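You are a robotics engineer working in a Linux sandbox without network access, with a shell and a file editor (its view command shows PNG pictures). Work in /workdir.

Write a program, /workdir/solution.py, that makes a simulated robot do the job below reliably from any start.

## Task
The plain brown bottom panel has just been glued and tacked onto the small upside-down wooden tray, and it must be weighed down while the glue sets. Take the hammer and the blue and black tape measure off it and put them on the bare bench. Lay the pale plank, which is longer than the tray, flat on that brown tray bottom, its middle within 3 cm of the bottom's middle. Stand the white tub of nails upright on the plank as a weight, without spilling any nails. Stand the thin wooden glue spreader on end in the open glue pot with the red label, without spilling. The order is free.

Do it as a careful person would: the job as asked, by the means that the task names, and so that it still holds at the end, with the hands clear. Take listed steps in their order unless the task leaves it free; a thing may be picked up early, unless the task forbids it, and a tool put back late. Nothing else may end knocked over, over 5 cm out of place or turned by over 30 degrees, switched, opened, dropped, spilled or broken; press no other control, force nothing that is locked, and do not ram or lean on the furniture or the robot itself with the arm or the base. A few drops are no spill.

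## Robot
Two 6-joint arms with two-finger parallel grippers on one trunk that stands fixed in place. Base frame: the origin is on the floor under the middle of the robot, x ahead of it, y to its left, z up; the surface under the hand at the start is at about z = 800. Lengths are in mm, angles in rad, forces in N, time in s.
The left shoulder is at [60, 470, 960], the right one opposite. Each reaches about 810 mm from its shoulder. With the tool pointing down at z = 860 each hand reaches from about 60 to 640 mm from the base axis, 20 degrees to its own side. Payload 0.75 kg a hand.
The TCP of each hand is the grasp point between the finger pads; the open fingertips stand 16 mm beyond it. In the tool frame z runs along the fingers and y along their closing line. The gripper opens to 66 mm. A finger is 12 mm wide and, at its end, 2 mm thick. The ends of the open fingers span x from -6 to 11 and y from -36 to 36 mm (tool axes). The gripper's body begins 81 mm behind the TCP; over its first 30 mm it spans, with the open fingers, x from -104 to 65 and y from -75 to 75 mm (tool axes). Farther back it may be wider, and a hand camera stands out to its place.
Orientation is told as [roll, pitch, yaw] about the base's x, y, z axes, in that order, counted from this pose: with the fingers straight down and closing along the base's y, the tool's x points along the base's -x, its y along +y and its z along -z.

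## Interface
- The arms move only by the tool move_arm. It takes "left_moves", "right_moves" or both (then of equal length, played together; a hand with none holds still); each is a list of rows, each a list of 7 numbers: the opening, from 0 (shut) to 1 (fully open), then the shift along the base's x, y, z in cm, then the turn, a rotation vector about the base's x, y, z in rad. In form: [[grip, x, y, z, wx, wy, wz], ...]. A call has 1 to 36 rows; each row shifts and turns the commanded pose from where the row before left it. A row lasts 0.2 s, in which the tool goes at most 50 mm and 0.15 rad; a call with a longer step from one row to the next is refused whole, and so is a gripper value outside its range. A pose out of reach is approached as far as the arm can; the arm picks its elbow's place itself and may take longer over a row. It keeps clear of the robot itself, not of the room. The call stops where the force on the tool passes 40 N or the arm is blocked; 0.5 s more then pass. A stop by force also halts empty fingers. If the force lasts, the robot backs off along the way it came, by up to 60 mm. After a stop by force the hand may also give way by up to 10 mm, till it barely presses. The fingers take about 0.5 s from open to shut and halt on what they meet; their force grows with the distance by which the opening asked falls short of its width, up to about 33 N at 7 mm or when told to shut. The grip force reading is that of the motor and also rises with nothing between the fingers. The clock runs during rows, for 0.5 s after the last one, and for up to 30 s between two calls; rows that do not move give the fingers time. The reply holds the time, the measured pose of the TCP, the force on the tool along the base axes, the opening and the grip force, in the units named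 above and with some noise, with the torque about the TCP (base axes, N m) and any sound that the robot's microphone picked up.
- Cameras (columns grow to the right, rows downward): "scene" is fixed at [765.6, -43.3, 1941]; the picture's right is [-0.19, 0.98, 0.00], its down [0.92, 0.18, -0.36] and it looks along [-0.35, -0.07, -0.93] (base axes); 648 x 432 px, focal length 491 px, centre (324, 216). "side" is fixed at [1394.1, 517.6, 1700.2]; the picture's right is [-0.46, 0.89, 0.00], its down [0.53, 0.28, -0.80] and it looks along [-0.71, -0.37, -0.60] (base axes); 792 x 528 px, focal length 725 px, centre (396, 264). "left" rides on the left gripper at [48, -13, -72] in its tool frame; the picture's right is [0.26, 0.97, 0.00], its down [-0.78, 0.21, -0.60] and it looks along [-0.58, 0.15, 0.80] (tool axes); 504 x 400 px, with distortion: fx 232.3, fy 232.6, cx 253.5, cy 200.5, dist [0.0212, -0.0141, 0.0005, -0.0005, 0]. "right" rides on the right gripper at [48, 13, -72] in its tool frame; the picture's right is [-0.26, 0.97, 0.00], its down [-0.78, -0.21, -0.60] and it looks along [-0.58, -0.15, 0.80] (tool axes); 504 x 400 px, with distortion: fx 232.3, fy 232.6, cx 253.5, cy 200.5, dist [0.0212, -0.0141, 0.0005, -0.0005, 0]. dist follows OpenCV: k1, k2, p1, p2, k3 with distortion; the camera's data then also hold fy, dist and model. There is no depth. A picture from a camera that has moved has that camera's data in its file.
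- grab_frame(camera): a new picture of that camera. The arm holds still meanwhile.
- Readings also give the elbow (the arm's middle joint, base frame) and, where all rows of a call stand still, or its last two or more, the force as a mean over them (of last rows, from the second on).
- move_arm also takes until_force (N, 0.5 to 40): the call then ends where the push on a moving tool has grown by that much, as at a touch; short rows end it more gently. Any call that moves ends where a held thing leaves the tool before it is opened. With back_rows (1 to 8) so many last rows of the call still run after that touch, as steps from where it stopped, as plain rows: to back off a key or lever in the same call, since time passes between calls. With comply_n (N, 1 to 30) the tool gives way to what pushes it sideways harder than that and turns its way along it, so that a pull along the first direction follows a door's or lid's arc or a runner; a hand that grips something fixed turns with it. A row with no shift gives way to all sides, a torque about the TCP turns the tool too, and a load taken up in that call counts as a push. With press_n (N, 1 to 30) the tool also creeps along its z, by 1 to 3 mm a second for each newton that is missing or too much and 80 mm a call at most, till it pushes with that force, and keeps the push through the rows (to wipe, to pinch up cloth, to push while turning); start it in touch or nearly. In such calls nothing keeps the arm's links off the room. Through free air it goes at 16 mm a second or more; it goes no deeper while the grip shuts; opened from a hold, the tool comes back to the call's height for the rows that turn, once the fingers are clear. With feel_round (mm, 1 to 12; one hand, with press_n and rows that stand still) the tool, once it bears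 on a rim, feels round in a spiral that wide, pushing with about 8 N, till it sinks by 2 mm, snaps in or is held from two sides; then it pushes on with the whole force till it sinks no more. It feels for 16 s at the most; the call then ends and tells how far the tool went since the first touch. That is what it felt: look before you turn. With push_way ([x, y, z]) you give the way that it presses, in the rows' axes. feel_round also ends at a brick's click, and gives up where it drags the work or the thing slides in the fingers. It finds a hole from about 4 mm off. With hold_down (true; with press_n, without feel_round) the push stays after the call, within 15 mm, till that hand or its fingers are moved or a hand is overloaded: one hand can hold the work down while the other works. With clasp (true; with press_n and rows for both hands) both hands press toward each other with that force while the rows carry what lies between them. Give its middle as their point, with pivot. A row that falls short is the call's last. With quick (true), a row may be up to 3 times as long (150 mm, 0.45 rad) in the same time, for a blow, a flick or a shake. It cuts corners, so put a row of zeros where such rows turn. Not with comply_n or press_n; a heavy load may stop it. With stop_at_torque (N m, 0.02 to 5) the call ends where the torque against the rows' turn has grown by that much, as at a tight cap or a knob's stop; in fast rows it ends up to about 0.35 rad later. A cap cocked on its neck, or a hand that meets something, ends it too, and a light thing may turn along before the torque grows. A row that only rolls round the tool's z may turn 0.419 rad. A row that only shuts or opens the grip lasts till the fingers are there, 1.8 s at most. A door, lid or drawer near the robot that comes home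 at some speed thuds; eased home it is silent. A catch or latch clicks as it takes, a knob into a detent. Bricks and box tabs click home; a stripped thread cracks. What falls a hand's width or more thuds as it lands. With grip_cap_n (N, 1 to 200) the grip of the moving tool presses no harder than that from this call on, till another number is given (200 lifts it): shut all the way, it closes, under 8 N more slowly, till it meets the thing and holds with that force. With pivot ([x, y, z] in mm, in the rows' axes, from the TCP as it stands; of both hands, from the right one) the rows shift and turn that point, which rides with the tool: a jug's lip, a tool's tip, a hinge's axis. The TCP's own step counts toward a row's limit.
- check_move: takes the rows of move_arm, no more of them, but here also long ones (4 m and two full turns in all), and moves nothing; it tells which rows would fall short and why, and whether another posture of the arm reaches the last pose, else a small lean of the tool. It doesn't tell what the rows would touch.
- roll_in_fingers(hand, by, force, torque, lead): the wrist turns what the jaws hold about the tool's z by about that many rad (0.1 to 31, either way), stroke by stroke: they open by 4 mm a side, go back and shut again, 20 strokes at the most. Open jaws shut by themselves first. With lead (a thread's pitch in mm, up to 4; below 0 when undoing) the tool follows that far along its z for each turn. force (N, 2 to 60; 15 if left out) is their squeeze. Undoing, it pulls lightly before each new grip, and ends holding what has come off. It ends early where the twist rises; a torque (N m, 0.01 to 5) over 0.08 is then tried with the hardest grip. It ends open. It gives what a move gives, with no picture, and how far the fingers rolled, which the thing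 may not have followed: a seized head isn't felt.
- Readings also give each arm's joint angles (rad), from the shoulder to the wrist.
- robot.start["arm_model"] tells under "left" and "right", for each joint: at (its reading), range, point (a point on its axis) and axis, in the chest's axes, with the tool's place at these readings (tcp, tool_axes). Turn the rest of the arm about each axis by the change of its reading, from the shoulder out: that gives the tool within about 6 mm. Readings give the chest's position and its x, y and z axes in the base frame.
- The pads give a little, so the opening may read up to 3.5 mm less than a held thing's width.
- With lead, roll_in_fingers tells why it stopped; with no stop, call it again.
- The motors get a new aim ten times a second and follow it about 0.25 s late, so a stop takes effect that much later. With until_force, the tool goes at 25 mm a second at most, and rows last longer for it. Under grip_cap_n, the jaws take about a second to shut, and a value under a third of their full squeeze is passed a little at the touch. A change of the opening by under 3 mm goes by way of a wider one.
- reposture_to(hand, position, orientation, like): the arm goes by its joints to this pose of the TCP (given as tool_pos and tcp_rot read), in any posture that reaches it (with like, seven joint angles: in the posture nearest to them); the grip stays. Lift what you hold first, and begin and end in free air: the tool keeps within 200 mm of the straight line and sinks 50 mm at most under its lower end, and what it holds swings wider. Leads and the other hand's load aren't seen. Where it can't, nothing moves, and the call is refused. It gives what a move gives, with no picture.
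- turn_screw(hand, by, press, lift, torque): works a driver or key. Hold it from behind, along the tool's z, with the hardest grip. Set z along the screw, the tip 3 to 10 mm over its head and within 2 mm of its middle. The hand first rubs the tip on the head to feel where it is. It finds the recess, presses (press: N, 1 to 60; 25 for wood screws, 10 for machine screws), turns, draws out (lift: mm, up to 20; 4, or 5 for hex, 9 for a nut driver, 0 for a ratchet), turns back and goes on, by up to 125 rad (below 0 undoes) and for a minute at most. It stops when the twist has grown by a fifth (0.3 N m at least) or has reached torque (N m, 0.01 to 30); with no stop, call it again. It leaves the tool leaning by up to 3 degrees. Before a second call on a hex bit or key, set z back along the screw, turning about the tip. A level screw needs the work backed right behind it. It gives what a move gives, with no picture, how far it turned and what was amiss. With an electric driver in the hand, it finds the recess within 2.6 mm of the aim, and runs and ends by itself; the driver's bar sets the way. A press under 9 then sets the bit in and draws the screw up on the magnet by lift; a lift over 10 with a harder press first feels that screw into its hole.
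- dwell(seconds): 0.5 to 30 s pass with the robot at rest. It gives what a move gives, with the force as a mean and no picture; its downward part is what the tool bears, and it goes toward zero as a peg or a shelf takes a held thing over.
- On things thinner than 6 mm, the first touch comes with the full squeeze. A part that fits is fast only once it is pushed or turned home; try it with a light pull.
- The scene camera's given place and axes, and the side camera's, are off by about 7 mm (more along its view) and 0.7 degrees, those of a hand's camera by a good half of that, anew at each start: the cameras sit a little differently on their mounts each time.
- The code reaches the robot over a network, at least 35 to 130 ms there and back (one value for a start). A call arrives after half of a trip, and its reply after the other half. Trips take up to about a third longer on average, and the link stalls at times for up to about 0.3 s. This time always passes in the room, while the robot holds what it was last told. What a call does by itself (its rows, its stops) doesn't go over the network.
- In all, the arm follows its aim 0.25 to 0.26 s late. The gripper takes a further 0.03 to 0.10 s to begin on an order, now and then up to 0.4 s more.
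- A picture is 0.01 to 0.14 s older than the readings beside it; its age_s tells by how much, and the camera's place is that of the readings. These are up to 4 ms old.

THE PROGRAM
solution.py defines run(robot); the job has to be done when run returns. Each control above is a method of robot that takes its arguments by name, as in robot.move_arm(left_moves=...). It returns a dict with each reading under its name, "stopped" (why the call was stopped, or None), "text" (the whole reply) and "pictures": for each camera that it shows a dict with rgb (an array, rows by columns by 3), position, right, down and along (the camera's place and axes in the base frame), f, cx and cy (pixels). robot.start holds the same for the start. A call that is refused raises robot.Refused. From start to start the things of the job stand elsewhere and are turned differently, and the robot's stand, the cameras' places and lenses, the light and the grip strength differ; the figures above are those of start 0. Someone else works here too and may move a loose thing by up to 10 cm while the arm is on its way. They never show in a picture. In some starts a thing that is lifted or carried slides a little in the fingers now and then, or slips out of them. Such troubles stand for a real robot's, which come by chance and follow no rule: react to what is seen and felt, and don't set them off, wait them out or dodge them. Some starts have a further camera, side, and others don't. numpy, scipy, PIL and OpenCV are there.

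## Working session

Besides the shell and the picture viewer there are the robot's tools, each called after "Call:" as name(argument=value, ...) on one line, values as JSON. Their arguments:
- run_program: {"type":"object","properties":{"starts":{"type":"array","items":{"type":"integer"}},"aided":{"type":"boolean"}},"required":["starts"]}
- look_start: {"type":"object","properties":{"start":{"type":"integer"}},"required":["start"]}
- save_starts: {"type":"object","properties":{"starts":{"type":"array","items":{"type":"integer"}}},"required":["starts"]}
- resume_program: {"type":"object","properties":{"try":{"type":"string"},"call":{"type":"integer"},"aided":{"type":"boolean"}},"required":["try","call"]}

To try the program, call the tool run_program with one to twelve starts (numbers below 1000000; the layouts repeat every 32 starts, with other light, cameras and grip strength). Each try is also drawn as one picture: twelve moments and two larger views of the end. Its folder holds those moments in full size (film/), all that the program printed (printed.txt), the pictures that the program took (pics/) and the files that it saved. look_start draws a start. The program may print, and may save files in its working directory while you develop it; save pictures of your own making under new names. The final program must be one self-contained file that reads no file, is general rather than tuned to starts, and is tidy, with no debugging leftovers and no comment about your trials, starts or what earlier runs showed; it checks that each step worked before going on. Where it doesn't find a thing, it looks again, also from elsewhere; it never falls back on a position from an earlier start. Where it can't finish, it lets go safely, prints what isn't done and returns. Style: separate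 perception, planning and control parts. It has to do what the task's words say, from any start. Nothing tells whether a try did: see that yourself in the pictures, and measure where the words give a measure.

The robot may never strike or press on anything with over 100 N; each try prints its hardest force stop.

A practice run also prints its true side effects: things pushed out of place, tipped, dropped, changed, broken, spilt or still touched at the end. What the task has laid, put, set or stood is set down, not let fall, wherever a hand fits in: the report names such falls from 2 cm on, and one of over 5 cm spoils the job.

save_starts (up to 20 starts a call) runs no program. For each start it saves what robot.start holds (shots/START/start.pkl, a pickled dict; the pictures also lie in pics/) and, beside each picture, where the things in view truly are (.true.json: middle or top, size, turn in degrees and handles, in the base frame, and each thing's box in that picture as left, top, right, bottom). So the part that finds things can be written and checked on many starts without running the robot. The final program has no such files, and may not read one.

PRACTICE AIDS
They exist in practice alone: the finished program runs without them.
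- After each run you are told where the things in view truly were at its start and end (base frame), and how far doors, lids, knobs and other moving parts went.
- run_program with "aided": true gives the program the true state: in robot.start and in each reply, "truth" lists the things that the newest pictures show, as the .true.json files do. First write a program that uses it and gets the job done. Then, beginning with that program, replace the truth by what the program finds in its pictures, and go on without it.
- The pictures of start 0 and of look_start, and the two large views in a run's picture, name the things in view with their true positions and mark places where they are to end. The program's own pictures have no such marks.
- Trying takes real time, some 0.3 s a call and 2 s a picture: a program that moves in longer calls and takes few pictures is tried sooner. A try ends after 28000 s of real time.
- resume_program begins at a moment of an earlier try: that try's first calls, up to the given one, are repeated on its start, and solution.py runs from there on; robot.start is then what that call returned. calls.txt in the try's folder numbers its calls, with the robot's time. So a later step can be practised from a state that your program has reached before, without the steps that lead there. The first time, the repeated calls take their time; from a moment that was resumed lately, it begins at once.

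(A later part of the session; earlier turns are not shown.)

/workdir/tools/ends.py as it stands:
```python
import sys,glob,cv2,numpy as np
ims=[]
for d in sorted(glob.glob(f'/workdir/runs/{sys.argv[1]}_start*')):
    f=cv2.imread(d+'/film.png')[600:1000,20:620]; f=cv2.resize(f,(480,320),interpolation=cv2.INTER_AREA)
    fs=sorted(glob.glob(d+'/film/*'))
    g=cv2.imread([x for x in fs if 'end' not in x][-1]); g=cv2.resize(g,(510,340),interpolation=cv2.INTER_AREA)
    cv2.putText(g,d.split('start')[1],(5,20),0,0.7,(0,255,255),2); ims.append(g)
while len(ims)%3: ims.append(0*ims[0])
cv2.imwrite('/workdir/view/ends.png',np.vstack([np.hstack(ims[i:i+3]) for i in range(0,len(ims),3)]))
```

Call:
run_program(starts=[60444,60481,60518,60555,60592,60629,60666,60703,60740,60777])

```text
start 60444: the program ran to its end; ended at 511 s after 267 calls; force stops 0; side effects: none; picture: runs/038_start60444/film.png
truly, at the start (base frame, mm): tape measure middle [511.0, -193.0, 885.0], turned 90.0 degrees; concrete bench top [980.0, 60.0, 800.0], turned 90.0 degrees; hammer middle [586.0, -181.0, 863.0], turned 90.0 degrees; plank middle [365.0, -271.0, 810.0], turned 90.0 degrees; tray bottom middle [560.0, -133.0, 849.0], turned 90.0 degrees; nail tub middle [590.0, 152.0, 827.0], turned 129.0 degrees; glue spreader middle [365.0, 373.0, 805.0], turned -150.0 degrees; glue pot top [362.0, 91.0, 804.0], turned -72.0 degrees; glue pot middle [362.0, 91.0, 858.0], turned -72.0 degrees; tray frame middle [560.0, -133.0, 823.0], turned 90.0 degrees; dry leaf middle [669.0, -380.0, 805.0], turned 26.0 degrees; sanding block middle [360.0, -570.0, 815.0], turned 98.0 degrees; twig middle [722.0, 168.0, 801.0], turned 29.0 degrees
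truly, at the end (base frame, mm): tape measure middle [454.0, -447.0, 833.0], turned 89.0 degrees; concrete bench top [980.0, 60.0, 800.0], turned 90.0 degrees; hammer middle [602.0, -436.0, 811.0], turned 124.0 degrees; plank middle [561.0, -130.0, 862.0], turned 89.0 degrees; tray bottom middle [560.0, -133.0, 849.0], turned 90.0 degrees; nail tub middle [559.0, -133.0, 899.0], turned 89.0 degrees; glue spreader middle [359.0, 75.0, 898.0], turned -109.0 degrees; glue pot top [362.0, 91.0, 804.0], turned -72.0 degrees; timber block middle [400.0, 800.0, 822.0], turned 95.0 degrees; short slat middle [350.0, -950.0, 806.0], turned 86.0 degrees; sanding block middle [360.0, -570.0, 815.0], turned 98.0 degrees

start 60481: the program ran to its end; ended at 531 s after 269 calls; force stops 0; side effects: none; picture: runs/038_start60481/film.png
truly, at the start (base frame, mm): tape measure middle [535.0, -100.0, 885.0], turned 90.0 degrees; concrete bench top [930.0, 10.0, 800.0], turned 90.0 degrees; hammer middle [610.0, -88.0, 863.0], turned 90.0 degrees; plank middle [319.0, -13.0, 810.0], turned 90.0 degrees; tray bottom middle [585.0, -40.0, 849.0], turned 90.0 degrees; nail tub middle [622.0, 215.0, 827.0], turned 72.0 degrees; glue spreader middle [420.0, 425.0, 805.0], turned 144.0 degrees; glue pot top [418.0, 250.0, 804.0], turned 18.0 degrees; sanding block middle [310.0, -620.0, 815.0], turned 98.0 degrees; tray frame middle [480.0, -685.0, 823.0], turned 94.0 degrees; glue pot middle [418.0, 250.0, 858.0], turned 18.0 degrees; long slat middle [445.0, -960.0, 806.0], turned 88.0 degrees; short slat middle [300.0, -1000.0, 806.0], turned 86.0 degrees; dry leaf middle [655.0, -622.0, 803.0], turned 33.0 degrees; short slat middle [370.0, -1005.0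, 806.0], turned 93.0 degrees; long slat middle [520.0, -965.0, 806.0], turned 92.0 degrees
truly, at the end (base frame, mm): tape measure middle [512.0, -267.0, 833.0], turned 91.0 degrees; concrete bench top [930.0, 10.0, 800.0], turned 90.0 degrees; hammer middle [441.0, 70.0, 811.0], turned 96.0 degrees; plank middle [588.0, -41.0, 862.0], turned 76.0 degrees; tray bottom middle [585.0, -40.0, 849.0], turned 90.0 degrees; nail tub middle [588.0, -41.0, 899.0], turned -6.0 degrees; glue spreader middle [436.0, 262.0, 905.0], turned 39.0 degrees; glue pot top [418.0, 250.0, 804.0], turned 18.0 degrees; timber block middle [350.0, 750.0, 822.0], turned 95.0 degrees; sanding block middle [310.0, -620.0, 815.0], turned 98.0 degrees; short slat middle [300.0, -1000.0, 806.0], turned 86.0 degrees
truly, parts that move: pincers handle turns from 0 (shut) to 32 (open) degrees: 25 at the start, 25 to 25 on the way, 25 at the end

start 60518: the program ran to its end; ended at 552 s after 283 calls; force stops 0; side effects: none; picture: runs/038_start60518/film.png
truly, at the start (base frame, mm): tape measure middle [510.0, -221.0, 885.0], turned 90.0 degrees; concrete bench top [980.0, 60.0, 800.0], turned 90.0 degrees; hammer middle [585.0, -209.0, 863.0], turned 90.0 degrees; plank middle [433.0, -201.0, 810.0], turned 90.0 degrees; tray bottom middle [560.0, -161.0, 849.0], turned 90.0 degrees; nail tub middle [611.0, 125.0, 827.0], turned 60.0 degrees; glue spreader middle [458.0, 330.0, 805.0], turned -46.0 degrees; glue pot top [455.0, 156.0, 804.0], turned 88.0 degrees; glue pot middle [455.0, 156.0, 858.0], turned 88.0 degrees; tray frame middle [560.0, -161.0, 823.0], turned 90.0 degrees
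truly, at the end (base frame, mm): tape measure middle [346.0, -359.0, 833.0], turned 92.0 degrees; hammer middle [588.0, -435.0, 811.0], turned 160.0 degrees; plank middle [560.0, -162.0, 862.0], turned 90.0 degrees; tray bottom middle [560.0, -161.0, 849.0], turned 90.0 degrees; nail tub middle [559.0, -160.0, 899.0], turned 40.0 degrees; glue spreader middle [459.0, 174.0, 897.0], turned 76.0 degrees; glue pot top [455.0, 156.0, 804.0], turned 88.0 degrees; timber block middle [400.0, 800.0, 822.0], turned 95.0 degrees; sanding block middle [360.0, -570.0, 815.0], turned 98.0 degrees; short slat middle [350.0, -950.0, 806.0], turned 86.0 degrees
truly, parts that move: pincers handle turns from 0 (shut) to 32 (open) degrees: 25 at the start, 25 to 25 on the way, 25 at the end
Not where it was: glue spreader
Setback: the way to the glue spreader has to be planned anew

start 60555: the program ran to its end; ended at 655 s after 340 calls; force stops 0; side effects: none; picture: runs/038_start60555/film.png
truly, at the start (base frame, mm): tape measure middle [457.0, -85.0, 885.0], turned -91.0 degrees; concrete bench top [930.0, 60.0, 800.0], turned 90.0 degrees; hammer middle [535.0, -84.0, 863.0], turned 90.0 degrees; plank middle [354.0, -146.0, 810.0], turned 90.0 degrees; tray bottom middle [510.0, -36.0, 849.0], turned 90.0 degrees; nail tub middle [571.0, 208.0, 827.0], turned 164.0 degrees; glue spreader middle [421.0, 441.0, 805.0], turned 33.0 degrees; glue pot top [313.0, 242.0, 804.0], turned -54.0 degrees; glue pot middle [313.0, 242.0, 858.0], turned -54.0 degrees; tray frame middle [510.0, -36.0, 823.0], turned 90.0 degrees; glue pot lid middle [650.0, 450.0, 805.0], turned 90.0 degrees; dry leaf middle [618.0, -380.0, 805.0], turned 26.0 degrees
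truly, at the end (base frame, mm): tape measure middle [520.0, -274.0, 833.0], turned 145.0 degrees; hammer middle [423.0, -405.0, 811.0], turned 70.0 degrees; plank middle [512.0, -50.0, 862.0], turned 90.0 degrees; tray bottom middle [510.0, -36.0, 849.0], turned 90.0 degrees; nail tub middle [511.0, -38.0, 899.0], turned 119.0 degrees; glue spreader middle [297.0, 240.0, 898.0], turned -169.0 degrees; glue pot top [313.0, 242.0, 804.0], turned -54.0 degrees; timber block middle [350.0, 800.0, 822.0], turned 95.0 degrees; short slat middle [300.0, -950.0, 806.0], turned 86.0 degrees; sanding block middle [310.0, -570.0, 815.0], turned 98.0 degrees; short slat middle [370.0, -955.0, 806.0], turned 93.0 degrees
Setback: the tape measure slipped out of the fingers
Setback: the glue spreader has swung in the fingers
Setback: the glue spreader slipped out of the fingers

start 60592: the program ran to its end; ended at 611 s after 324 calls; force stops 0; side effects: none; picture: runs/038_start60592/film.png
truly, at the start (base frame, mm): tape measure middle [460.0, -67.0, 885.0], turned 90.0 degrees; concrete bench top [930.0, 10.0, 800.0], turned 90.0 degrees; hammer middle [535.0, -55.0, 863.0], turned 90.0 degrees; plank middle [278.0, 21.0, 810.0], turned 90.0 degrees; tray bottom middle [510.0, -7.0, 849.0], turned 90.0 degrees; nail tub middle [531.0, 219.0, 827.0], turned 164.0 degrees; glue spreader middle [506.0, 453.0, 805.0], turned -125.0 degrees; glue pot top [380.0, 304.0, 804.0], turned -156.0 degrees; glue pot middle [380.0, 304.0, 858.0], turned -156.0 degrees; glue pot lid middle [650.0, 400.0, 805.0], turned 90.0 degrees; tray frame middle [510.0, -7.0, 823.0], turned 90.0 degrees; twig middle [672.0, 294.0, 801.0], turned 29.0 degrees
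truly, at the end (base frame, mm): tape measure middle [499.0, -260.0, 833.0], turned 90.0 degrees; concrete bench top [930.0, 10.0, 800.0], turned 90.0 degrees; hammer middle [396.0, 76.0, 811.0], turned 90.0 degrees; plank middle [510.0, -9.0, 862.0], turned 83.0 degrees; tray bottom middle [510.0, -7.0, 849.0], turned 90.0 degrees; nail tub middle [512.0, -7.0, 899.0], turned -159.0 degrees; glue spreader middle [367.0, 292.0, 897.0], turned -126.0 degrees; glue pot top [380.0, 304.0, 804.0], turned -156.0 degrees; timber block middle [350.0, 750.0, 822.0], turned 95.0 degrees; sanding block middle [310.0, -620.0, 815.0], turned 98.0 degrees; short slat middle [300.0, -1000.0, 806.0], turned 86.0 degrees
Setback: the glue spreader has swung in the fingers

start 60629: the program ran to its end; ended at 485 s after 266 calls; force stops 0; side effects: none; picture: runs/038_start60629/film.png
truly, at the start (base frame, mm): tape measure middle [460.0, -80.0, 885.0], turned 90.0 degrees; concrete bench top [930.0, 60.0, 800.0], turned 90.0 degrees; hammer middle [535.0, -68.0, 863.0], turned 90.0 degrees; plank middle [274.0, -79.0, 810.0], turned 90.0 degrees; tray bottom middle [510.0, -20.0, 849.0], turned 90.0 degrees; nail tub middle [489.0, 216.0, 827.0], turned -152.0 degrees; glue spreader middle [454.0, 455.0, 805.0], turned 141.0 degrees; glue pot top [284.0, 224.0, 804.0], turned -38.0 degrees; sanding block middle [310.0, -570.0, 815.0], turned 98.0 degrees; tray frame middle [480.0, -635.0, 823.0], turned 94.0 degrees; glue pot middle [284.0, 224.0, 858.0], turned -38.0 degrees; long slat middle [445.0, -910.0, 806.0], turned 88.0 degrees; short slat middle [370.0, -955.0, 806.0], turned 93.0 degrees; short slat middle [300.0, -950.0, 806.0],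 turned 86.0 degrees; long slat middle [520.0, -915.0, 806.0], turned 92.0 degrees; dry leaf middle [655.0, -572.0, 803.0], turned 33.0 degrees
truly, at the end (base frame, mm): tape measure middle [514.0, -260.0, 833.0], turned 89.0 degrees; concrete bench top [930.0, 60.0, 800.0], turned 90.0 degrees; hammer middle [404.0, -295.0, 811.0], turned 95.0 degrees; plank middle [512.0, -18.0, 862.0], turned 90.0 degrees; tray bottom middle [510.0, -20.0, 849.0], turned 90.0 degrees; nail tub middle [510.0, -23.0, 899.0], turned -153.0 degrees; glue spreader middle [290.0, 206.0, 906.0], turned -69.0 degrees; glue pot top [284.0, 224.0, 804.0], turned -38.0 degrees; timber block middle [350.0, 800.0, 822.0], turned 95.0 degrees; sanding block middle [310.0, -570.0, 815.0], turned 98.0 degrees; short slat middle [300.0, -950.0, 806.0], turned 86.0 degrees; short slat middle [370.0, -955.0, 806.0], turned 93.0 degrees
Not where it was: plank

start 60666: the program ran to its end; ended at 509 s after 264 calls; force stops 2, the hardest at 40 N; side effects: none; picture: runs/038_start60666/film.png
truly, at the start (base frame, mm): tape measure middle [510.0, -107.0, 885.0], turned 90.0 degrees; concrete bench top [980.0, 60.0, 800.0], turned 90.0 degrees; hammer middle [585.0, -95.0, 863.0], turned 90.0 degrees; plank middle [405.0, -178.0, 810.0], turned 90.0 degrees; tray bottom middle [560.0, -47.0, 849.0], turned 90.0 degrees; nail tub middle [605.0, 185.0, 827.0], turned -105.0 degrees; glue spreader middle [412.0, 475.0, 805.0], turned -137.0 degrees; glue pot top [405.0, 328.0, 804.0], turned -18.0 degrees; sanding block middle [360.0, -570.0, 815.0], turned 98.0 degrees; tray frame middle [530.0, -635.0, 823.0], turned 94.0 degrees; glue pot middle [405.0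, 328.0, 858.0], turned -18.0 degrees; short slat middle [350.0, -950.0, 806.0], turned 86.0 degrees; long slat middle [495.0, -910.0, 806.0], turned 88.0 degrees; short slat middle [420.0, -955.0, 806.0], turned 93.0 degrees; long slat middle [570.0, -915.0, 806.0], turned 92.0 degrees; dry leaf middle [705.0, -572.0, 803.0], turned 33.0 degrees
truly, at the end (base frame, mm): tape measure middle [353.0, -425.0, 833.0], turned 90.0 degrees; concrete bench top [980.0, 60.0, 800.0], turned 90.0 degrees; hammer middle [430.0, 147.0, 811.0], turned 94.0 degrees; plank middle [552.0, -46.0, 862.0], turned 104.0 degrees; tray bottom middle [560.0, -47.0, 849.0], turned 90.0 degrees; nail tub middle [556.0, -52.0, 899.0], turned -131.0 degrees; glue spreader middle [409.0, 345.0, 897.0], turned 75.0 degrees; glue pot top [405.0, 328.0, 804.0], turned -17.0 degrees; timber block middle [400.0, 800.0, 822.0], turned 95.0 degrees; sanding block middle [360.0, -570.0, 815.0], turned 98.0 degrees; short slat middle [350.0, -950.0, 806.0], turned 86.0 degrees
Setback: the left arm stopped in row 5 (left hand): the force on the tool passed its limit at 40 N (the readings are from after the stop); the commanded pose is now the measured one
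Setback: the left arm stopped in row 4 (left hand): the force on the tool passed its limit at 40 N (the readings are from after the stop); the commanded pose is now the measured one
Setback: the glue spreader slipped out of the fingers

start 60703: the program ran to its end; ended at 499 s after 280 calls; force stops 0; side effects: none; picture: runs/038_start60703/film.png
truly, at the start (base frame, mm): tape measure middle [391.0, 0.0, 885.0], turned 90.0 degrees; concrete bench top [930.0, 110.0, 800.0], turned 90.0 degrees; hammer middle [466.0, 12.0, 863.0], turned 90.0 degrees; plank middle [310.0, -15.0, 810.0], turned 90.0 degrees; tray bottom middle [441.0, 60.0, 849.0], turned 90.0 degrees; nail tub middle [425.0, 288.0, 827.0], turned -12.0 degrees; glue spreader middle [433.0, 452.0, 805.0], turned -142.0 degrees; glue pot top [276.0, 359.0, 804.0], turned -124.0 degrees; glue pot middle [276.0, 359.0, 858.0], turned -124.0 degrees; tray frame middle [441.0, 60.0, 823.0], turned 90.0 degrees; glue pot lid middle [650.0, 500.0, 805.0], turned 90.0 degrees
truly, at the end (base frame, mm): tape measure middle [532.0, -256.0, 833.0], turned 90.0 degrees; hammer middle [626.0, 219.0, 811.0], turned 120.0 degrees; plank middle [439.0, 59.0, 862.0], turned 90.0 degrees; tray bottom middle [441.0, 60.0, 849.0], turned 90.0 degrees; nail tub middle [438.0, 55.0, 899.0], turned -59.0 degrees; glue spreader middle [270.0, 343.0, 898.0], turned -116.0 degrees; glue pot top [276.0, 359.0, 804.0], turned -124.0 degrees; timber block middle [350.0, 850.0, 822.0], turned 95.0 degrees; short slat middle [300.0, -900.0, 806.0], turned 86.0 degrees; sanding block middle [310.0, -520.0, 815.0], turned 98.0 degrees; short slat middle [370.0, -905.0, 806.0], turned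 93.0 degrees
truly, parts that move: pincers handle turns from 0 (shut) to 32 (open) degrees: 25 at the start, 25 to 25 on the way, 25 at the end

start 60740: the program ran to its end; ended at 429 s after 220 calls; force stops 0; side effects: none; picture: runs/038_start60740/film.png
truly, at the start (base frame, mm): tape measure middle [460.0, -98.0, 885.0], turned 90.0 degrees; concrete bench top [930.0, 60.0, 800.0], turned 90.0 degrees; hammer middle [535.0, -86.0, 863.0], turned 90.0 degrees; plank middle [284.0, 3.0, 810.0], turned 90.0 degrees; tray bottom middle [510.0, -38.0, 849.0], turned 90.0 degrees; nail tub middle [500.0, 229.0, 827.0], turned 114.0 degrees; glue spreader middle [371.0, 393.0, 805.0], turned 178.0 degrees; glue pot top [344.0, 255.0, 804.0], turned 27.0 degrees; glue pot middle [344.0, 255.0, 858.0], turned 27.0 degrees; tray frame middle [510.0, -38.0, 823.0], turned 90.0 degrees; twig middle [672.0, 263.0, 801.0], turned 29.0 degrees
truly, at the end (base frame, mm): tape measure middle [477.0, -296.0, 833.0], turned 92.0 degrees; concrete bench top [930.0, 60.0, 800.0], turned 90.0 degrees; hammer middle [384.0, -335.0, 811.0], turned 96.0 degrees; plank middle [508.0, -40.0, 862.0], turned 90.0 degrees; tray bottom middle [510.0, -38.0, 849.0], turned 90.0 degrees; nail tub middle [510.0, -45.0, 899.0], turned 133.0 degrees; glue spreader middle [342.0, 272.0, 897.0], turned 99.0 degrees; glue pot top [344.0, 255.0, 804.0], turned 27.0 degrees; timber block middle [350.0, 800.0, 822.0], turned 95.0 degrees; short slat middle [300.0, -950.0, 806.0], turned 86.0 degrees; sanding block middle [310.0, -570.0, 815.0], turned 98.0 degrees; short slat middle [370.0, -955.0, 806.0], turned 93.0 degrees

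start 60777: the program ran to its end; ended at 504 s after 288 calls; force stops 0; side effects: none; picture: runs/038_start60777/film.png
truly, at the start (base frame, mm): tape measure middle [510.0, -153.0, 885.0], turned 90.0 degrees; concrete bench top [980.0, 60.0, 800.0], turned 90.0 degrees; hammer middle [585.0, -141.0, 863.0], turned 90.0 degrees; plank middle [371.0, -154.0, 810.0], turned 90.0 degrees; tray bottom middle [560.0, -93.0, 849.0], turned 90.0 degrees; nail tub middle [551.0, 174.0, 827.0], turned 75.0 degrees; glue spreader middle [407.0, 419.0, 805.0], turned 105.0 degrees; glue pot top [402.0, 223.0, 804.0], turned -159.0 degrees; glue pot middle [402.0, 223.0, 858.0], turned -159.0 degrees; tray frame middle [560.0, -93.0, 823.0], turned 90.0 degrees
truly, at the end (base frame, mm): tape measure middle [579.0, -414.0, 833.0], turned 90.0 degrees; concrete bench top [980.0, 60.0, 800.0], turned 90.0 degrees; hammer middle [442.0, -384.0, 811.0], turned 45.0 degrees; plank middle [561.0, -92.0, 862.0], turned 90.0 degrees; tray bottom middle [560.0, -93.0, 849.0], turned 90.0 degrees; nail tub middle [559.0, -95.0, 899.0], turned 21.0 degrees; glue spreader middle [418.0, 227.0, 898.0], turned 14.0 degrees; glue pot top [402.0, 223.0, 804.0], turned -159.0 degrees; short slat middle [350.0, -950.0, 806.0], turned 86.0 degrees; sanding block middle [360.0, -570.0, 815.0], turned 98.0 degrees
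```

```bash
cd /workdir && md5sum solution.py && ls runs | tail -3 && python3 tools/ends.py 038
```

```text
fd4642800854cd07743aa930b011a6c7  solution.py
038_start60703
038_start60740
038_start60777
```

View /workdir/view/ends.png

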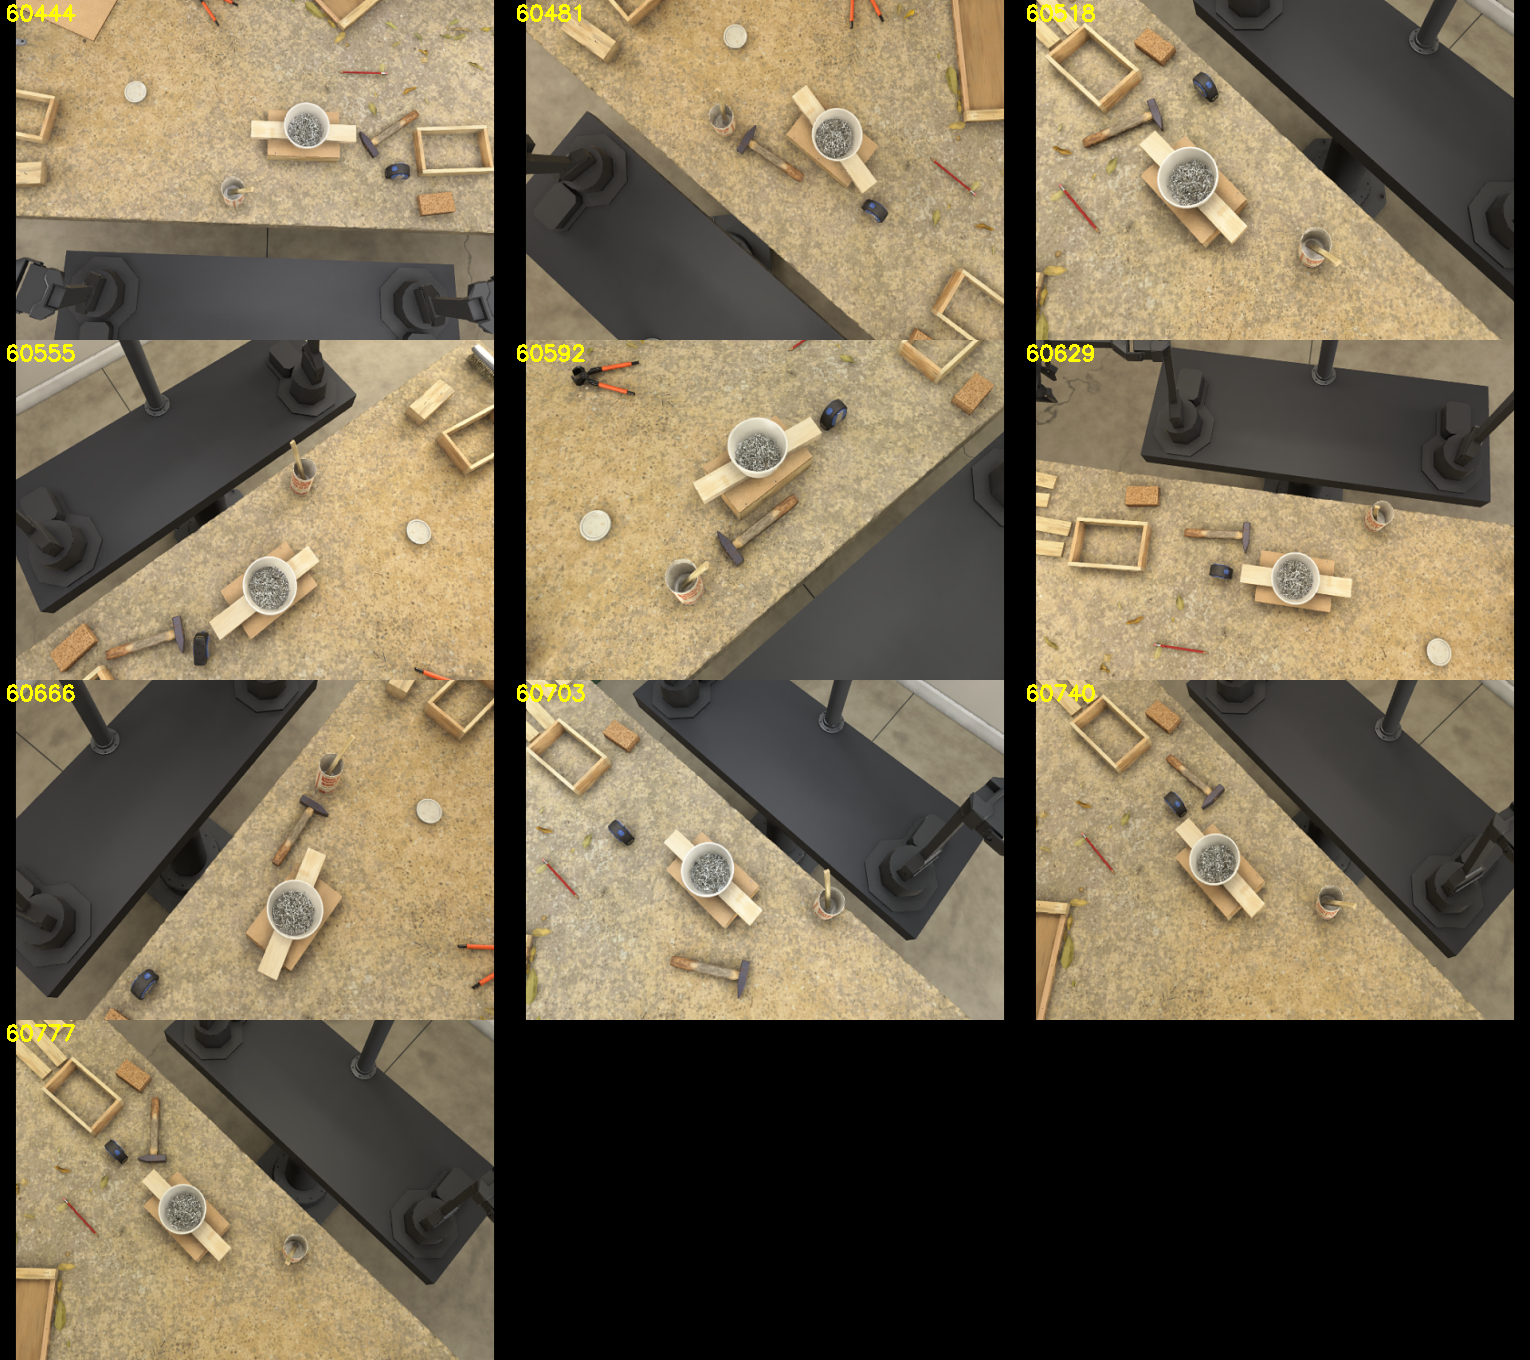

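Call:
run_program(starts=[60814,60851,60888,60925,60962,60999,61036,61073,61110,61147])

```text
start 60814: the program ran to its end; ended at 445 s after 251 calls; force stops 0; side effects: none; picture: runs/039_start60814/film.png
truly, at the start (base frame, mm): tape measure middle [461.0, -171.0, 885.0], turned 90.0 degrees; concrete bench top [930.0, 10.0, 800.0], turned 90.0 degrees; hammer middle [536.0, -159.0, 863.0], turned 90.0 degrees; plank middle [358.0, -197.0, 810.0], turned 90.0 degrees; tray bottom middle [510.0, -111.0, 849.0], turned 90.0 degrees; nail tub middle [553.0, 176.0, 827.0], turned 172.0 degrees; glue spreader middle [321.0, 323.0, 805.0], turned 179.0 degrees; glue pot top [312.0, 139.0, 804.0], turned 71.0 degrees; glue pot middle [312.0, 139.0, 858.0], turned 71.0 degrees; tray frame middle [510.0, -111.0, 823.0], turned 90.0 degrees; dry leaf middle [619.0, -430.0, 805.0], turned 26.0 degrees
truly, at the end (base frame, mm): tape measure middle [537.0, -438.0, 833.0], turned 91.0 degrees; concrete bench top [930.0, 10.0, 800.0], turned 90.0 degrees; hammer middle [440.0, -419.0, 811.0], turned 75.0 degrees; plank middle [512.0, -109.0, 862.0], turned 90.0 degrees; tray bottom middle [510.0, -111.0, 849.0], turned 90.0 degrees; nail tub middle [517.0, -112.0, 899.0], turned 105.0 degrees; glue spreader middle [321.0, 125.0, 897.0], turned -47.0 degrees; glue pot top [312.0, 139.0, 804.0], turned 71.0 degrees; sanding block middle [310.0, -620.0, 815.0], turned 98.0 degrees; timber block middle [350.0, 750.0, 822.0], turned 95.0 degrees; short slat middle [300.0, -1000.0, 806.0], turned 86.0 degrees

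start 60851: the program ran to its end; ended at 446 s after 237 calls; force stops 0; side effects: none; picture: runs/039_start60851/film.png
truly, at the start (base frame, mm): tape measure middle [456.0, -259.0, 885.0], turned 86.0 degrees; concrete bench top [930.0, 10.0, 800.0], turned 90.0 degrees; hammer middle [535.0, -261.0, 863.0], turned 90.0 degrees; plank middle [376.0, -154.0, 810.0], turned 90.0 degrees; tray bottom middle [510.0, -213.0, 849.0], turned 90.0 degrees; nail tub middle [544.0, 43.0, 827.0], turned 71.0 degrees; glue spreader middle [496.0, 282.0, 805.0], turned 92.0 degrees; glue pot top [285.0, 26.0, 804.0], turned -124.0 degrees; glue pot middle [285.0, 26.0, 858.0], turned -124.0 degrees; tray frame middle [510.0, -213.0, 823.0], turned 90.0 degrees; dry leaf middle [618.0, -430.0, 805.0], turned 26.0 degrees; dry leaf middle [671.0, -441.0, 802.0], turned 25.0 degrees; sanding block middle [310.0, -620.0, 815.0], turned 98.0 degrees; tray frame middle [480.0, -685.0, 823.0], turned 94.0 degrees; pencil middle [750.0, -400.0, 805.0], turned 90.0 degrees; dry leaf middle [691.0, -558.0, 805.0], turned -61.0 degrees
truly, at the end (base frame, mm): tape measure middle [536.0, -460.0, 833.0], turned 86.0 degrees; concrete bench top [930.0, 10.0, 800.0], turned 90.0 degrees; hammer middle [364.0, -472.0, 811.0], turned 30.0 degrees; plank middle [514.0, -213.0, 862.0], turned 90.0 degrees; tray bottom middle [512.0, -212.0, 849.0], turned 90.0 degrees; nail tub middle [516.0, -209.0, 899.0], turned 29.0 degrees; glue spreader middle [285.0, 27.0, 907.0], turned -46.0 degrees; timber block middle [350.0, 750.0, 822.0], turned 95.0 degrees; sanding block middle [310.0, -620.0, 815.0], turned 98.0 degrees; short slat middle [300.0, -1000.0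, 806.0], turned 86.0 degrees; hand brush middle [430.0, 1020.0, 839.0], turned 176.0 degrees
Not where it was: plank

start 60888: the program ran to its end; ended at 613 s after 294 calls; force stops 0; side effects: none; picture: runs/039_start60888/film.png
truly, at the start (base frame, mm): tape measure middle [412.0, -53.0, 885.0], turned 88.0 degrees; concrete bench top [930.0, 60.0, 800.0], turned 90.0 degrees; hammer middle [498.0, -38.0, 863.0], turned 90.0 degrees; plank middle [270.0, 50.0, 810.0], turned 90.0 degrees; tray bottom middle [473.0, 10.0, 849.0], turned 90.0 degrees; nail tub middle [515.0, 303.0, 827.0], turned 83.0 degrees; glue spreader middle [278.0, 493.0, 805.0], turned 96.0 degrees; glue pot top [371.0, 226.0, 804.0], turned -138.0 degrees; tray frame middle [473.0, 10.0, 823.0], turned 90.0 degrees; glue pot middle [371.0, 226.0, 858.0], turned -138.0 degrees; twig middle [635.0, 311.0, 801.0], turned 29.0 degrees
truly, at the end (base frame, mm): tape measure middle [436.0, -251.0, 833.0], turned 90.0 degrees; concrete bench top [930.0, 60.0, 800.0], turned 90.0 degrees; hammer middle [331.0, -288.0, 811.0], turned 97.0 degrees; plank middle [473.0, 10.0, 862.0], turned 83.0 degrees; tray bottom middle [473.0, 10.0, 849.0], turned 90.0 degrees; nail tub middle [471.0, 6.0, 899.0], turned 58.0 degrees; glue spreader middle [380.0, 212.0, 898.0], turned -56.0 degrees; glue pot top [371.0, 226.0, 804.0], turned -138.0 degrees; timber block middle [350.0, 800.0, 822.0], turned 95.0 degrees; short slat middle [300.0, -950.0, 806.0], turned 86.0 degrees
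Setback: the hammer slipped out of the fingers
Setback: the plank slipped out of the fingers

start 60925: the program ran to its end; ended at 863 s after 386 calls; force stops 0; side effects: none; picture: runs/039_start60925/film.png
truly, at the start (base frame, mm): tape measure middle [452.0, -87.0, 885.0], turned 99.0 degrees; concrete bench top [930.0, 60.0, 800.0], turned 90.0 degrees; hammer middle [535.0, -79.0, 863.0], turned 90.0 degrees; plank middle [332.0, 60.0, 810.0], turned 90.0 degrees; tray bottom middle [510.0, -31.0, 849.0], turned 90.0 degrees; nail tub middle [512.0, 190.0, 827.0], turned -93.0 degrees; glue spreader middle [398.0, 519.0, 805.0], turned -38.0 degrees; glue pot top [387.0, 330.0, 804.0], turned -118.0 degrees; glue pot middle [387.0, 330.0, 858.0], turned -118.0 degrees; tray frame middle [510.0, -31.0, 823.0], turned 90.0 degrees; glue pot lid middle [650.0, 450.0, 805.0], turned 90.0 degrees
truly, at the end (base frame, mm): tape measure middle [430.0, -242.0, 833.0], turned 99.0 degrees; concrete bench top [930.0, 60.0, 800.0], turned 90.0 degrees; hammer middle [326.0, -267.0, 811.0], turned 87.0 degrees; plank middle [512.0, -30.0, 862.0], turned 90.0 degrees; tray bottom middle [510.0, -31.0, 849.0], turned 90.0 degrees; nail tub middle [511.0, -31.0, 899.0], turned -50.0 degrees; glue spreader middle [410.0, 497.0, 809.0], turned -40.0 degrees; glue pot top [387.0, 330.0, 804.0], turned -118.0 degrees; timber block middle [350.0, 800.0, 822.0], turned 95.0 degrees; short slat middle [300.0, -950.0, 806.0], turned 86.0 degrees; sanding block middle [310.0, -570.0, 815.0], turned 98.0 degrees; short slat middle [370.0, -955.0, 806.0], turned 93.0 degrees
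Setback: the hammer slipped out of the fingers
Setback: the glue spreader slipped out of the fingers
Not where it was: glue spreader
Setback: the way to the glue spreader has to be planned anew
Not where it was: glue spreader
Setback: the way to the glue spreader has to be planned anew
Not where it was: glue spreader
Setback: the way to the glue spreader has to be planned anew
Not where it was: glue spreader
Setback: the way to the glue spreader has to be planned anew
Not where it was: glue spreader
Setback: the way to the glue spreader has to be planned anew
Not where it was: glue spreader
Setback: the way to the glue spreader has to be planned anew
Not done, or not seen to be done: the glue spreader into the pot

start 60962: the program ran to its end; ended at 500 s after 282 calls; force stops 0; side effects: none; picture: runs/039_start60962/film.png
truly, at the start (base frame, mm): tape measure middle [460.0, -205.0, 885.0], turned 90.0 degrees; concrete bench top [930.0, 10.0, 800.0], turned 90.0 degrees; hammer middle [535.0, -193.0, 863.0], turned 90.0 degrees; plank middle [267.0, -132.0, 810.0], turned 90.0 degrees; tray bottom middle [510.0, -145.0, 849.0], turned 90.0 degrees; nail tub middle [531.0, 139.0, 827.0], turned 142.0 degrees; glue spreader middle [407.0, 374.0, 805.0], turned 10.0 degrees; glue pot top [322.0, 202.0, 804.0], turned 63.0 degrees; glue pot middle [322.0, 202.0, 858.0], turned 63.0 degrees; sanding block middle [310.0, -620.0, 815.0], turned 98.0 degrees; tray frame middle [480.0, -685.0, 823.0], turned 94.0 degrees; tray frame middle [510.0, -145.0, 823.0], turned 90.0 degrees; short slat middle [300.0, -1000.0, 806.0], turned 86.0 degrees; long slat middle [445.0, -960.0, 806.0], turned 88.0 degrees; short slat middle [370.0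, -1005.0, 806.0], turned 93.0 degrees; long slat middle [520.0, -965.0, 806.0], turned 92.0 degrees
truly, at the end (base frame, mm): tape measure middle [430.0, -378.0, 833.0], turned 89.0 degrees; concrete bench top [930.0, 10.0, 800.0], turned 90.0 degrees; hammer middle [326.0, -358.0, 811.0], turned 60.0 degrees; plank middle [511.0, -146.0, 862.0], turned 90.0 degrees; tray bottom middle [510.0, -145.0, 849.0], turned 90.0 degrees; nail tub middle [511.0, -145.0, 899.0], turned 96.0 degrees; glue spreader middle [338.0, 201.0, 898.0], turned -5.0 degrees; glue pot top [322.0, 202.0, 804.0], turned 63.0 degrees; sanding block middle [310.0, -620.0, 815.0], turned 98.0 degrees; short slat middle [300.0, -1000.0, 806.0], turned 86.0 degrees; short slat middle [370.0, -1005.0, 806.0], turned 93.0 degrees

start 60999: the program ran to its end; ended at 478 s after 277 calls; force stops 0; side effects: none; picture: runs/039_start60999/film.png
truly, at the start (base frame, mm): tape measure middle [460.0, -176.0, 885.0], turned 90.0 degrees; concrete bench top [930.0, 60.0, 800.0], turned 90.0 degrees; hammer middle [535.0, -164.0, 863.0], turned 90.0 degrees; plank middle [292.0, -146.0, 810.0], turned 90.0 degrees; tray bottom middle [510.0, -116.0, 849.0], turned 90.0 degrees; nail tub middle [520.0, 147.0, 827.0], turned -39.0 degrees; glue spreader middle [361.0, 395.0, 805.0], turned 180.0 degrees; glue pot top [357.0, 206.0, 804.0], turned -75.0 degrees; glue pot middle [357.0, 206.0, 858.0], turned -75.0 degrees; tray frame middle [510.0, -116.0, 823.0], turned 90.0 degrees
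truly, at the end (base frame, mm): tape measure middle [495.0, -367.0, 833.0], turned 90.0 degrees; concrete bench top [930.0, 60.0, 800.0], turned 90.0 degrees; hammer middle [389.0, -374.0, 811.0], turned 75.0 degrees; plank middle [510.0, -115.0, 862.0], turned 90.0 degrees; tray bottom middle [510.0, -116.0, 849.0], turned 90.0 degrees; nail tub middle [509.0, -117.0, 899.0], turned -85.0 degrees; glue spreader middle [371.0, 189.0, 904.0], turned -55.0 degrees; glue pot top [357.0, 206.0, 804.0], turned -75.0 degrees; timber block middle [350.0, 800.0, 822.0], turned 95.0 degrees; sanding block middle [310.0, -570.0, 815.0], turned 98.0 degrees; short slat middle [300.0, -950.0, 806.0], turned 86.0 degrees

start 61036: the program ran to its end; ended at 507 s after 282 calls; force stops 0; side effects: none; picture: runs/039_start61036/film.png
truly, at the start (base frame, mm): tape measure middle [461.0, -144.0, 885.0], turned 90.0 degrees; concrete bench top [930.0, 60.0, 800.0], turned 90.0 degrees; hammer middle [536.0, -132.0, 863.0], turned 90.0 degrees; plank middle [321.0, -157.0, 810.0], turned 90.0 degrees; tray bottom middle [510.0, -84.0, 849.0], turned 90.0 degrees; nail tub middle [520.0, 237.0, 827.0], turned 178.0 degrees; glue spreader middle [314.0, 382.0, 805.0], turned -53.0 degrees; glue pot top [353.0, 132.0, 804.0], turned 132.0 degrees; glue pot middle [353.0, 132.0, 858.0], turned 132.0 degrees; tray frame middle [510.0, -84.0, 823.0], turned 90.0 degrees; dry leaf middle [619.0, -380.0, 805.0], turned 26.0 degrees
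truly, at the end (base frame, mm): tape measure middle [552.0, -341.0, 833.0], turned 74.0 degrees; concrete bench top [930.0, 60.0, 800.0], turned 90.0 degrees; hammer middle [419.0, -379.0, 811.0], turned 81.0 degrees; plank middle [510.0, -82.0, 862.0], turned 91.0 degrees; tray bottom middle [510.0, -84.0, 849.0], turned 90.0 degrees; nail tub middle [510.0, -94.0, 899.0], turned -158.0 degrees; glue spreader middle [355.0, 118.0, 899.0], turned -80.0 degrees; glue pot top [353.0, 132.0, 804.0], turned 132.0 degrees; timber block middle [350.0, 800.0, 822.0], turned 95.0 degrees; sanding block middle [310.0, -570.0, 815.0], turned 98.0 degrees; short slat middle [300.0, -950.0, 806.0], turned 86.0 degrees; short slat middle [370.0, -955.0, 806.0], turned 93.0 degrees
Setback: the glue spreader has swung in the fingers

start 61073: the program ran to its end; ended at 481 s after 264 calls; force stops 0; side effects: none; picture: runs/039_start61073/film.png
truly, at the start (base frame, mm): tape measure middle [460.0, -128.0, 885.0], turned 90.0 degrees; concrete bench top [930.0, 60.0, 800.0], turned 90.0 degrees; hammer middle [536.0, -116.0, 863.0], turned 90.0 degrees; plank middle [374.0, -147.0, 810.0], turned 90.0 degrees; tray bottom middle [510.0, -68.0, 849.0], turned 90.0 degrees; nail tub middle [483.0, 169.0, 827.0], turned -69.0 degrees; glue spreader middle [359.0, 474.0, 805.0], turned 35.0 degrees; glue pot top [261.0, 148.0, 804.0], turned -2.0 degrees; glue pot middle [261.0, 148.0, 858.0], turned -2.0 degrees; tray frame middle [510.0, -68.0, 823.0], turned 90.0 degrees; dry leaf middle [619.0, -380.0, 805.0], turned 26.0 degrees; glue pot lid middle [650.0, 450.0, 805.0], turned 90.0 degrees; sanding block middle [310.0, -570.0, 815.0],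 turned 98.0 degrees
truly, at the end (base frame, mm): tape measure middle [526.0, -393.0, 833.0], turned 91.0 degrees; hammer middle [451.0, -382.0, 811.0], turned 70.0 degrees; plank middle [509.0, -68.0, 862.0], turned 90.0 degrees; tray bottom middle [510.0, -68.0, 849.0], turned 90.0 degrees; nail tub middle [508.0, -68.0, 899.0], turned -53.0 degrees; glue spreader middle [277.0, 145.0, 898.0], turned -13.0 degrees; glue pot top [261.0, 148.0, 804.0], turned -2.0 degrees; timber block middle [350.0, 800.0, 822.0], turned 95.0 degrees; sanding block middle [310.0, -570.0, 815.0], turned 98.0 degrees; short slat middle [300.0, -950.0, 806.0], turned 86.0 degrees; short slat middle [370.0, -955.0, 806.0], turned 93.0 degrees

start 61110: the program ran to its end; ended at 660 s after 355 calls; force stops 0; side effects: none; picture: runs/039_start61110/film.png
truly, at the start (base frame, mm): tape measure middle [407.0, -100.0, 885.0], turned 90.0 degrees; concrete bench top [930.0, 10.0, 800.0], turned 90.0 degrees; hammer middle [482.0, -88.0, 863.0], turned 90.0 degrees; plank middle [278.0, -117.0, 810.0], turned 90.0 degrees; tray bottom middle [457.0, -40.0, 849.0], turned 90.0 degrees; nail tub middle [490.0, 179.0, 827.0], turned -91.0 degrees; glue spreader middle [432.0, 430.0, 805.0], turned 162.0 degrees; glue pot top [349.0, 152.0, 804.0], turned -146.0 degrees; tray frame middle [457.0, -40.0, 823.0], turned 90.0 degrees; glue pot middle [349.0, 152.0, 858.0], turned -146.0 degrees
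truly, at the end (base frame, mm): tape measure middle [494.0, -293.0, 833.0], turned 92.0 degrees; hammer middle [368.0, -329.0, 811.0], turned 75.0 degrees; plank middle [458.0, -39.0, 862.0], turned 89.0 degrees; tray bottom middle [457.0, -40.0, 849.0], turned 90.0 degrees; nail tub middle [462.0, -42.0, 899.0], turned -106.0 degrees; glue spreader middle [357.0, 167.0, 898.0], turned 46.0 degrees; glue pot top [349.0, 152.0, 804.0], turned -146.0 degrees; sanding block middle [310.0, -620.0, 815.0], turned 98.0 degrees; timber block middle [350.0, 750.0, 822.0], turned 95.0 degrees; short slat middle [300.0, -1000.0, 806.0], turned 86.0 degrees
Not where it was: plank
Setback: the glue spreader has swung in the fingers
Setback: the glue spreader slipped out of the fingers

start 61147: the program ran to its end; ended at 527 s after 284 calls; force stops 0; side effects: none; picture: runs/039_start61147/film.png
truly, at the start (base frame, mm): tape measure middle [460.0, -148.0, 885.0], turned 90.0 degrees; concrete bench top [930.0, 110.0, 800.0], turned 90.0 degrees; hammer middle [535.0, -136.0, 863.0], turned 90.0 degrees; plank middle [279.0, -66.0, 810.0], turned 90.0 degrees; tray bottom middle [510.0, -88.0, 849.0], turned 90.0 degrees; nail tub middle [519.0, 228.0, 827.0], turned 84.0 degrees; glue spreader middle [336.0, 322.0, 805.0], turned -142.0 degrees; glue pot top [386.0, 192.0, 804.0], turned 0.0 degrees; glue pot middle [386.0, 192.0, 858.0], turned 0.0 degrees; tray frame middle [510.0, -88.0, 823.0], turned 90.0 degrees; dry leaf middle [618.0, -330.0, 805.0], turned 26.0 degrees; sanding block middle [310.0, -520.0, 815.0], turned 98.0 degrees; dry leaf middle [671.0, -341.0, 802.0], turned 25.0 degrees; pencil middle [750.0, -300.0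, 805.0], turned 90.0 degrees; tray frame middle [480.0, -585.0, 823.0], turned 94.0 degrees
truly, at the end (base frame, mm): tape measure middle [390.0, -375.0, 833.0], turned 89.0 degrees; concrete bench top [930.0, 110.0, 800.0], turned 90.0 degrees; hammer middle [587.0, -415.0, 811.0], turned 105.0 degrees; plank middle [510.0, -87.0, 862.0], turned 90.0 degrees; tray bottom middle [510.0, -88.0, 849.0], turned 90.0 degrees; nail tub middle [504.0, -96.0, 899.0], turned 109.0 degrees; glue spreader middle [396.0, 175.0, 905.0], turned -65.0 degrees; glue pot top [386.0, 192.0, 804.0], turned 0.0 degrees; short slat middle [300.0, -900.0, 806.0], turned 86.0 degrees; short slat middle [370.0, -905.0, 806.0], turned 93.0 degrees; sanding block middle [310.0, -520.0, 815.0], turned 98.0 degrees
Setback: the glue spreader has swung in the fingers
Not where it was: glue spreader
```

```bash
cd /workdir && md5sum solution.py && tail -150 runs/039_start60925/calls.txt | cut -c1-130 | awk 'NR%1==0' | head -150; ls runs/039_start60925/pics | tail -80 | tr '\n' ' '
```

```text
fd4642800854cd07743aa930b011a6c7  solution.py
237 509.5 s move_arm
238 509.6 s grab_frame
239 510.1 s grab_frame
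240 511.8 s move_arm
241 512.8 s move_arm
242 513.8 s move_arm
243 514.6 s move_arm
244 515.4 s move_arm
245 516.2 s move_arm
246 517.1 s move_arm
247 517.9 s move_arm
248 518.7 s move_arm
249 519.5 s move_arm
250 520.7 s move_arm
251 521.8 s move_arm
252 524.0 s move_arm
253 525.0 s move_arm
254 532.8 s move_arm
255 535.0 s move_arm
256 536.9 s move_arm
257 537.0 s grab_frame
258 546.6 s move_arm
259 547.6 s move_arm
260 547.7 s grab_frame
261 548.2 s grab_frame
262 550.9 s move_arm
263 551.0 s grab_frame
264 551.4 s grab_frame
265 553.9 s move_arm
266 555.5 s move_arm
267 555.6 s grab_frame
268 555.9 s grab_frame
269 557.0 s move_arm
270 558.0 s move_arm
271 558.8 s move_arm
272 558.9 s grab_frame
273 559.0 s grab_frame
274 560.3 s move_arm
275 560.4 s grab_frame
276 562.5 s move_arm
277 563.6 s move_arm
278 566.7 s move_arm
279 567.7 s move_arm
280 571.5 s move_arm
281 572.6 s move_arm
282 572.7 s grab_frame
283 581.4 s move_arm
284 581.5 s grab_frame
285 585.0 s move_arm
286 585.9 s move_arm
287 586.0 s grab_frame
288 591.6 s move_arm
289 595.1 s move_arm
290 595.2 s grab_frame
291 598.6 s move_arm
292 598.7 s grab_frame
293 604.0 s move_arm
294 612.9 s move_arm
295 613.1 s grab_frame
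296 613.6 s grab_frame
297 616.1 s move_arm
298 620.4 s move_arm
299 621.4 s move_arm
300 621.5 s grab_frame
301 634.3 s move_arm
302 634.5 s grab_frame
303 638.0 s move_arm
304 638.1 s grab_frame
305 643.8 s move_arm
306 647.2 s move_arm
307 647.3 s grab_frame
308 650.6 s move_arm
309 650.7 s grab_frame
310 656.2 s move_arm
311 664.9 s move_arm
312 665.0 s grab_frame
313 665.6 s grab_frame
314 667.7 s move_arm
315 672.0 s move_arm
316 673.0 s move_arm
317 673.1 s grab_frame
318 683.4 s move_arm
319 683.5 s grab_frame
320 687.2 s move_arm
321 687.3 s grab_frame
322 692.9 s move_arm
323 696.3 s move_arm
324 696.4 s grab_frame
325 699.8 s move_arm
326 699.9 s grab_frame
327 705.4 s move_arm
328 713.3 s move_arm
329 713.4 s grab_frame
330 713.9 s grab_frame
331 716.2 s move_arm
332 720.5 s move_arm
333 721.5 s move_arm
334 721.6 s grab_frame
335 730.2 s move_arm
336 730.3 s grab_frame
337 733.8 s move_arm
338 733.9 s grab_frame
339 739.4 s move_arm
340 742.9 s move_arm
341 743.0 s grab_frame
342 746.3 s move_arm
343 746.4 s grab_frame
344 751.9 s move_arm
345 759.9 s move_arm
346 760.0 s grab_frame
347 760.5 s grab_frame
348 763.5 s move_arm
349 767.7 s move_arm
350 768.7 s move_arm
351 768.8 s grab_frame
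352 777.2 s move_arm
353 777.3 s grab_frame
354 780.8 s move_arm
355 781.6 s move_arm
356 781.7 s grab_frame
357 787.2 s move_arm
358 790.6 s move_arm
359 790.7 s grab_frame
360 794.0 s move_arm
361 794.1 s grab_frame
362 799.5 s move_arm
363 807.3 s move_arm
364 807.4 s grab_frame
365 807.9 s grab_frame
366 810.1 s move_arm
367 814.4 s move_arm
368 815.4 s move_arm
369 815.5 s grab_frame
370 824.5 s move_arm
371 824.6 s grab_frame
372 828.1 s move_arm
373 828.2 s grab_frame
374 833.7 s move_arm
375 837.1 s move_arm
376 837.2 s grab_frame
377 840.5 s move_arm
378 840.6 s grab_frame
379 845.9 s move_arm
380 854.7 s move_arm
381 854.8 s grab_frame
382 855.3 s grab_frame
383 857.5 s move_arm
384 861.8 s move_arm
385 862.8 s move_arm
386 862.9 s grab_frame
310_right.json 310_right.png 312_right.json 312_right.png 316_left.json 316_left.png 317_scene.json 317_scene.png 321_scene.json 321_scene.png 323_left.json 323_left.png 325_left.json 325_left.png 328_right.json 328_right.png 330_right.json 330_right.png 334_left.json 334_left.png 335_scene.json 335_scene.png 339_scene.json 339_scene.png 341_left.json 341_left.png 343_left.json 343_left.png 346_right.json 346_right.png 348_right.json 348_right.png 352_left.json 352_left.png 353_scene.json 353_scene.png 357_scene.json 357_scene.png 359_left.json 359_left.png 361_left.json 361_left.png 364_right.json 364_right.png 366_right.json 366_right.png 370_left.json 370_left.png 371_scene.json 371_scene.png 375_scene.json 375_scene.png 377_left.json 377_left.png 380_left.json 380_left.png 383_right.json 383_right.png 385_right.json 385_right.png 388_left.json 388_left.png 389_scene.json 389_scene.png 393_scene.json 393_scene.png 395_left.json 395_left.png 397_left.json 397_left.png 400_right.json 400_right.png 402_right.json 402_right.png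 405_left.json 405_left.png 406_scene.json 406_scene.png 410_scene.json 410_scene.png 
```

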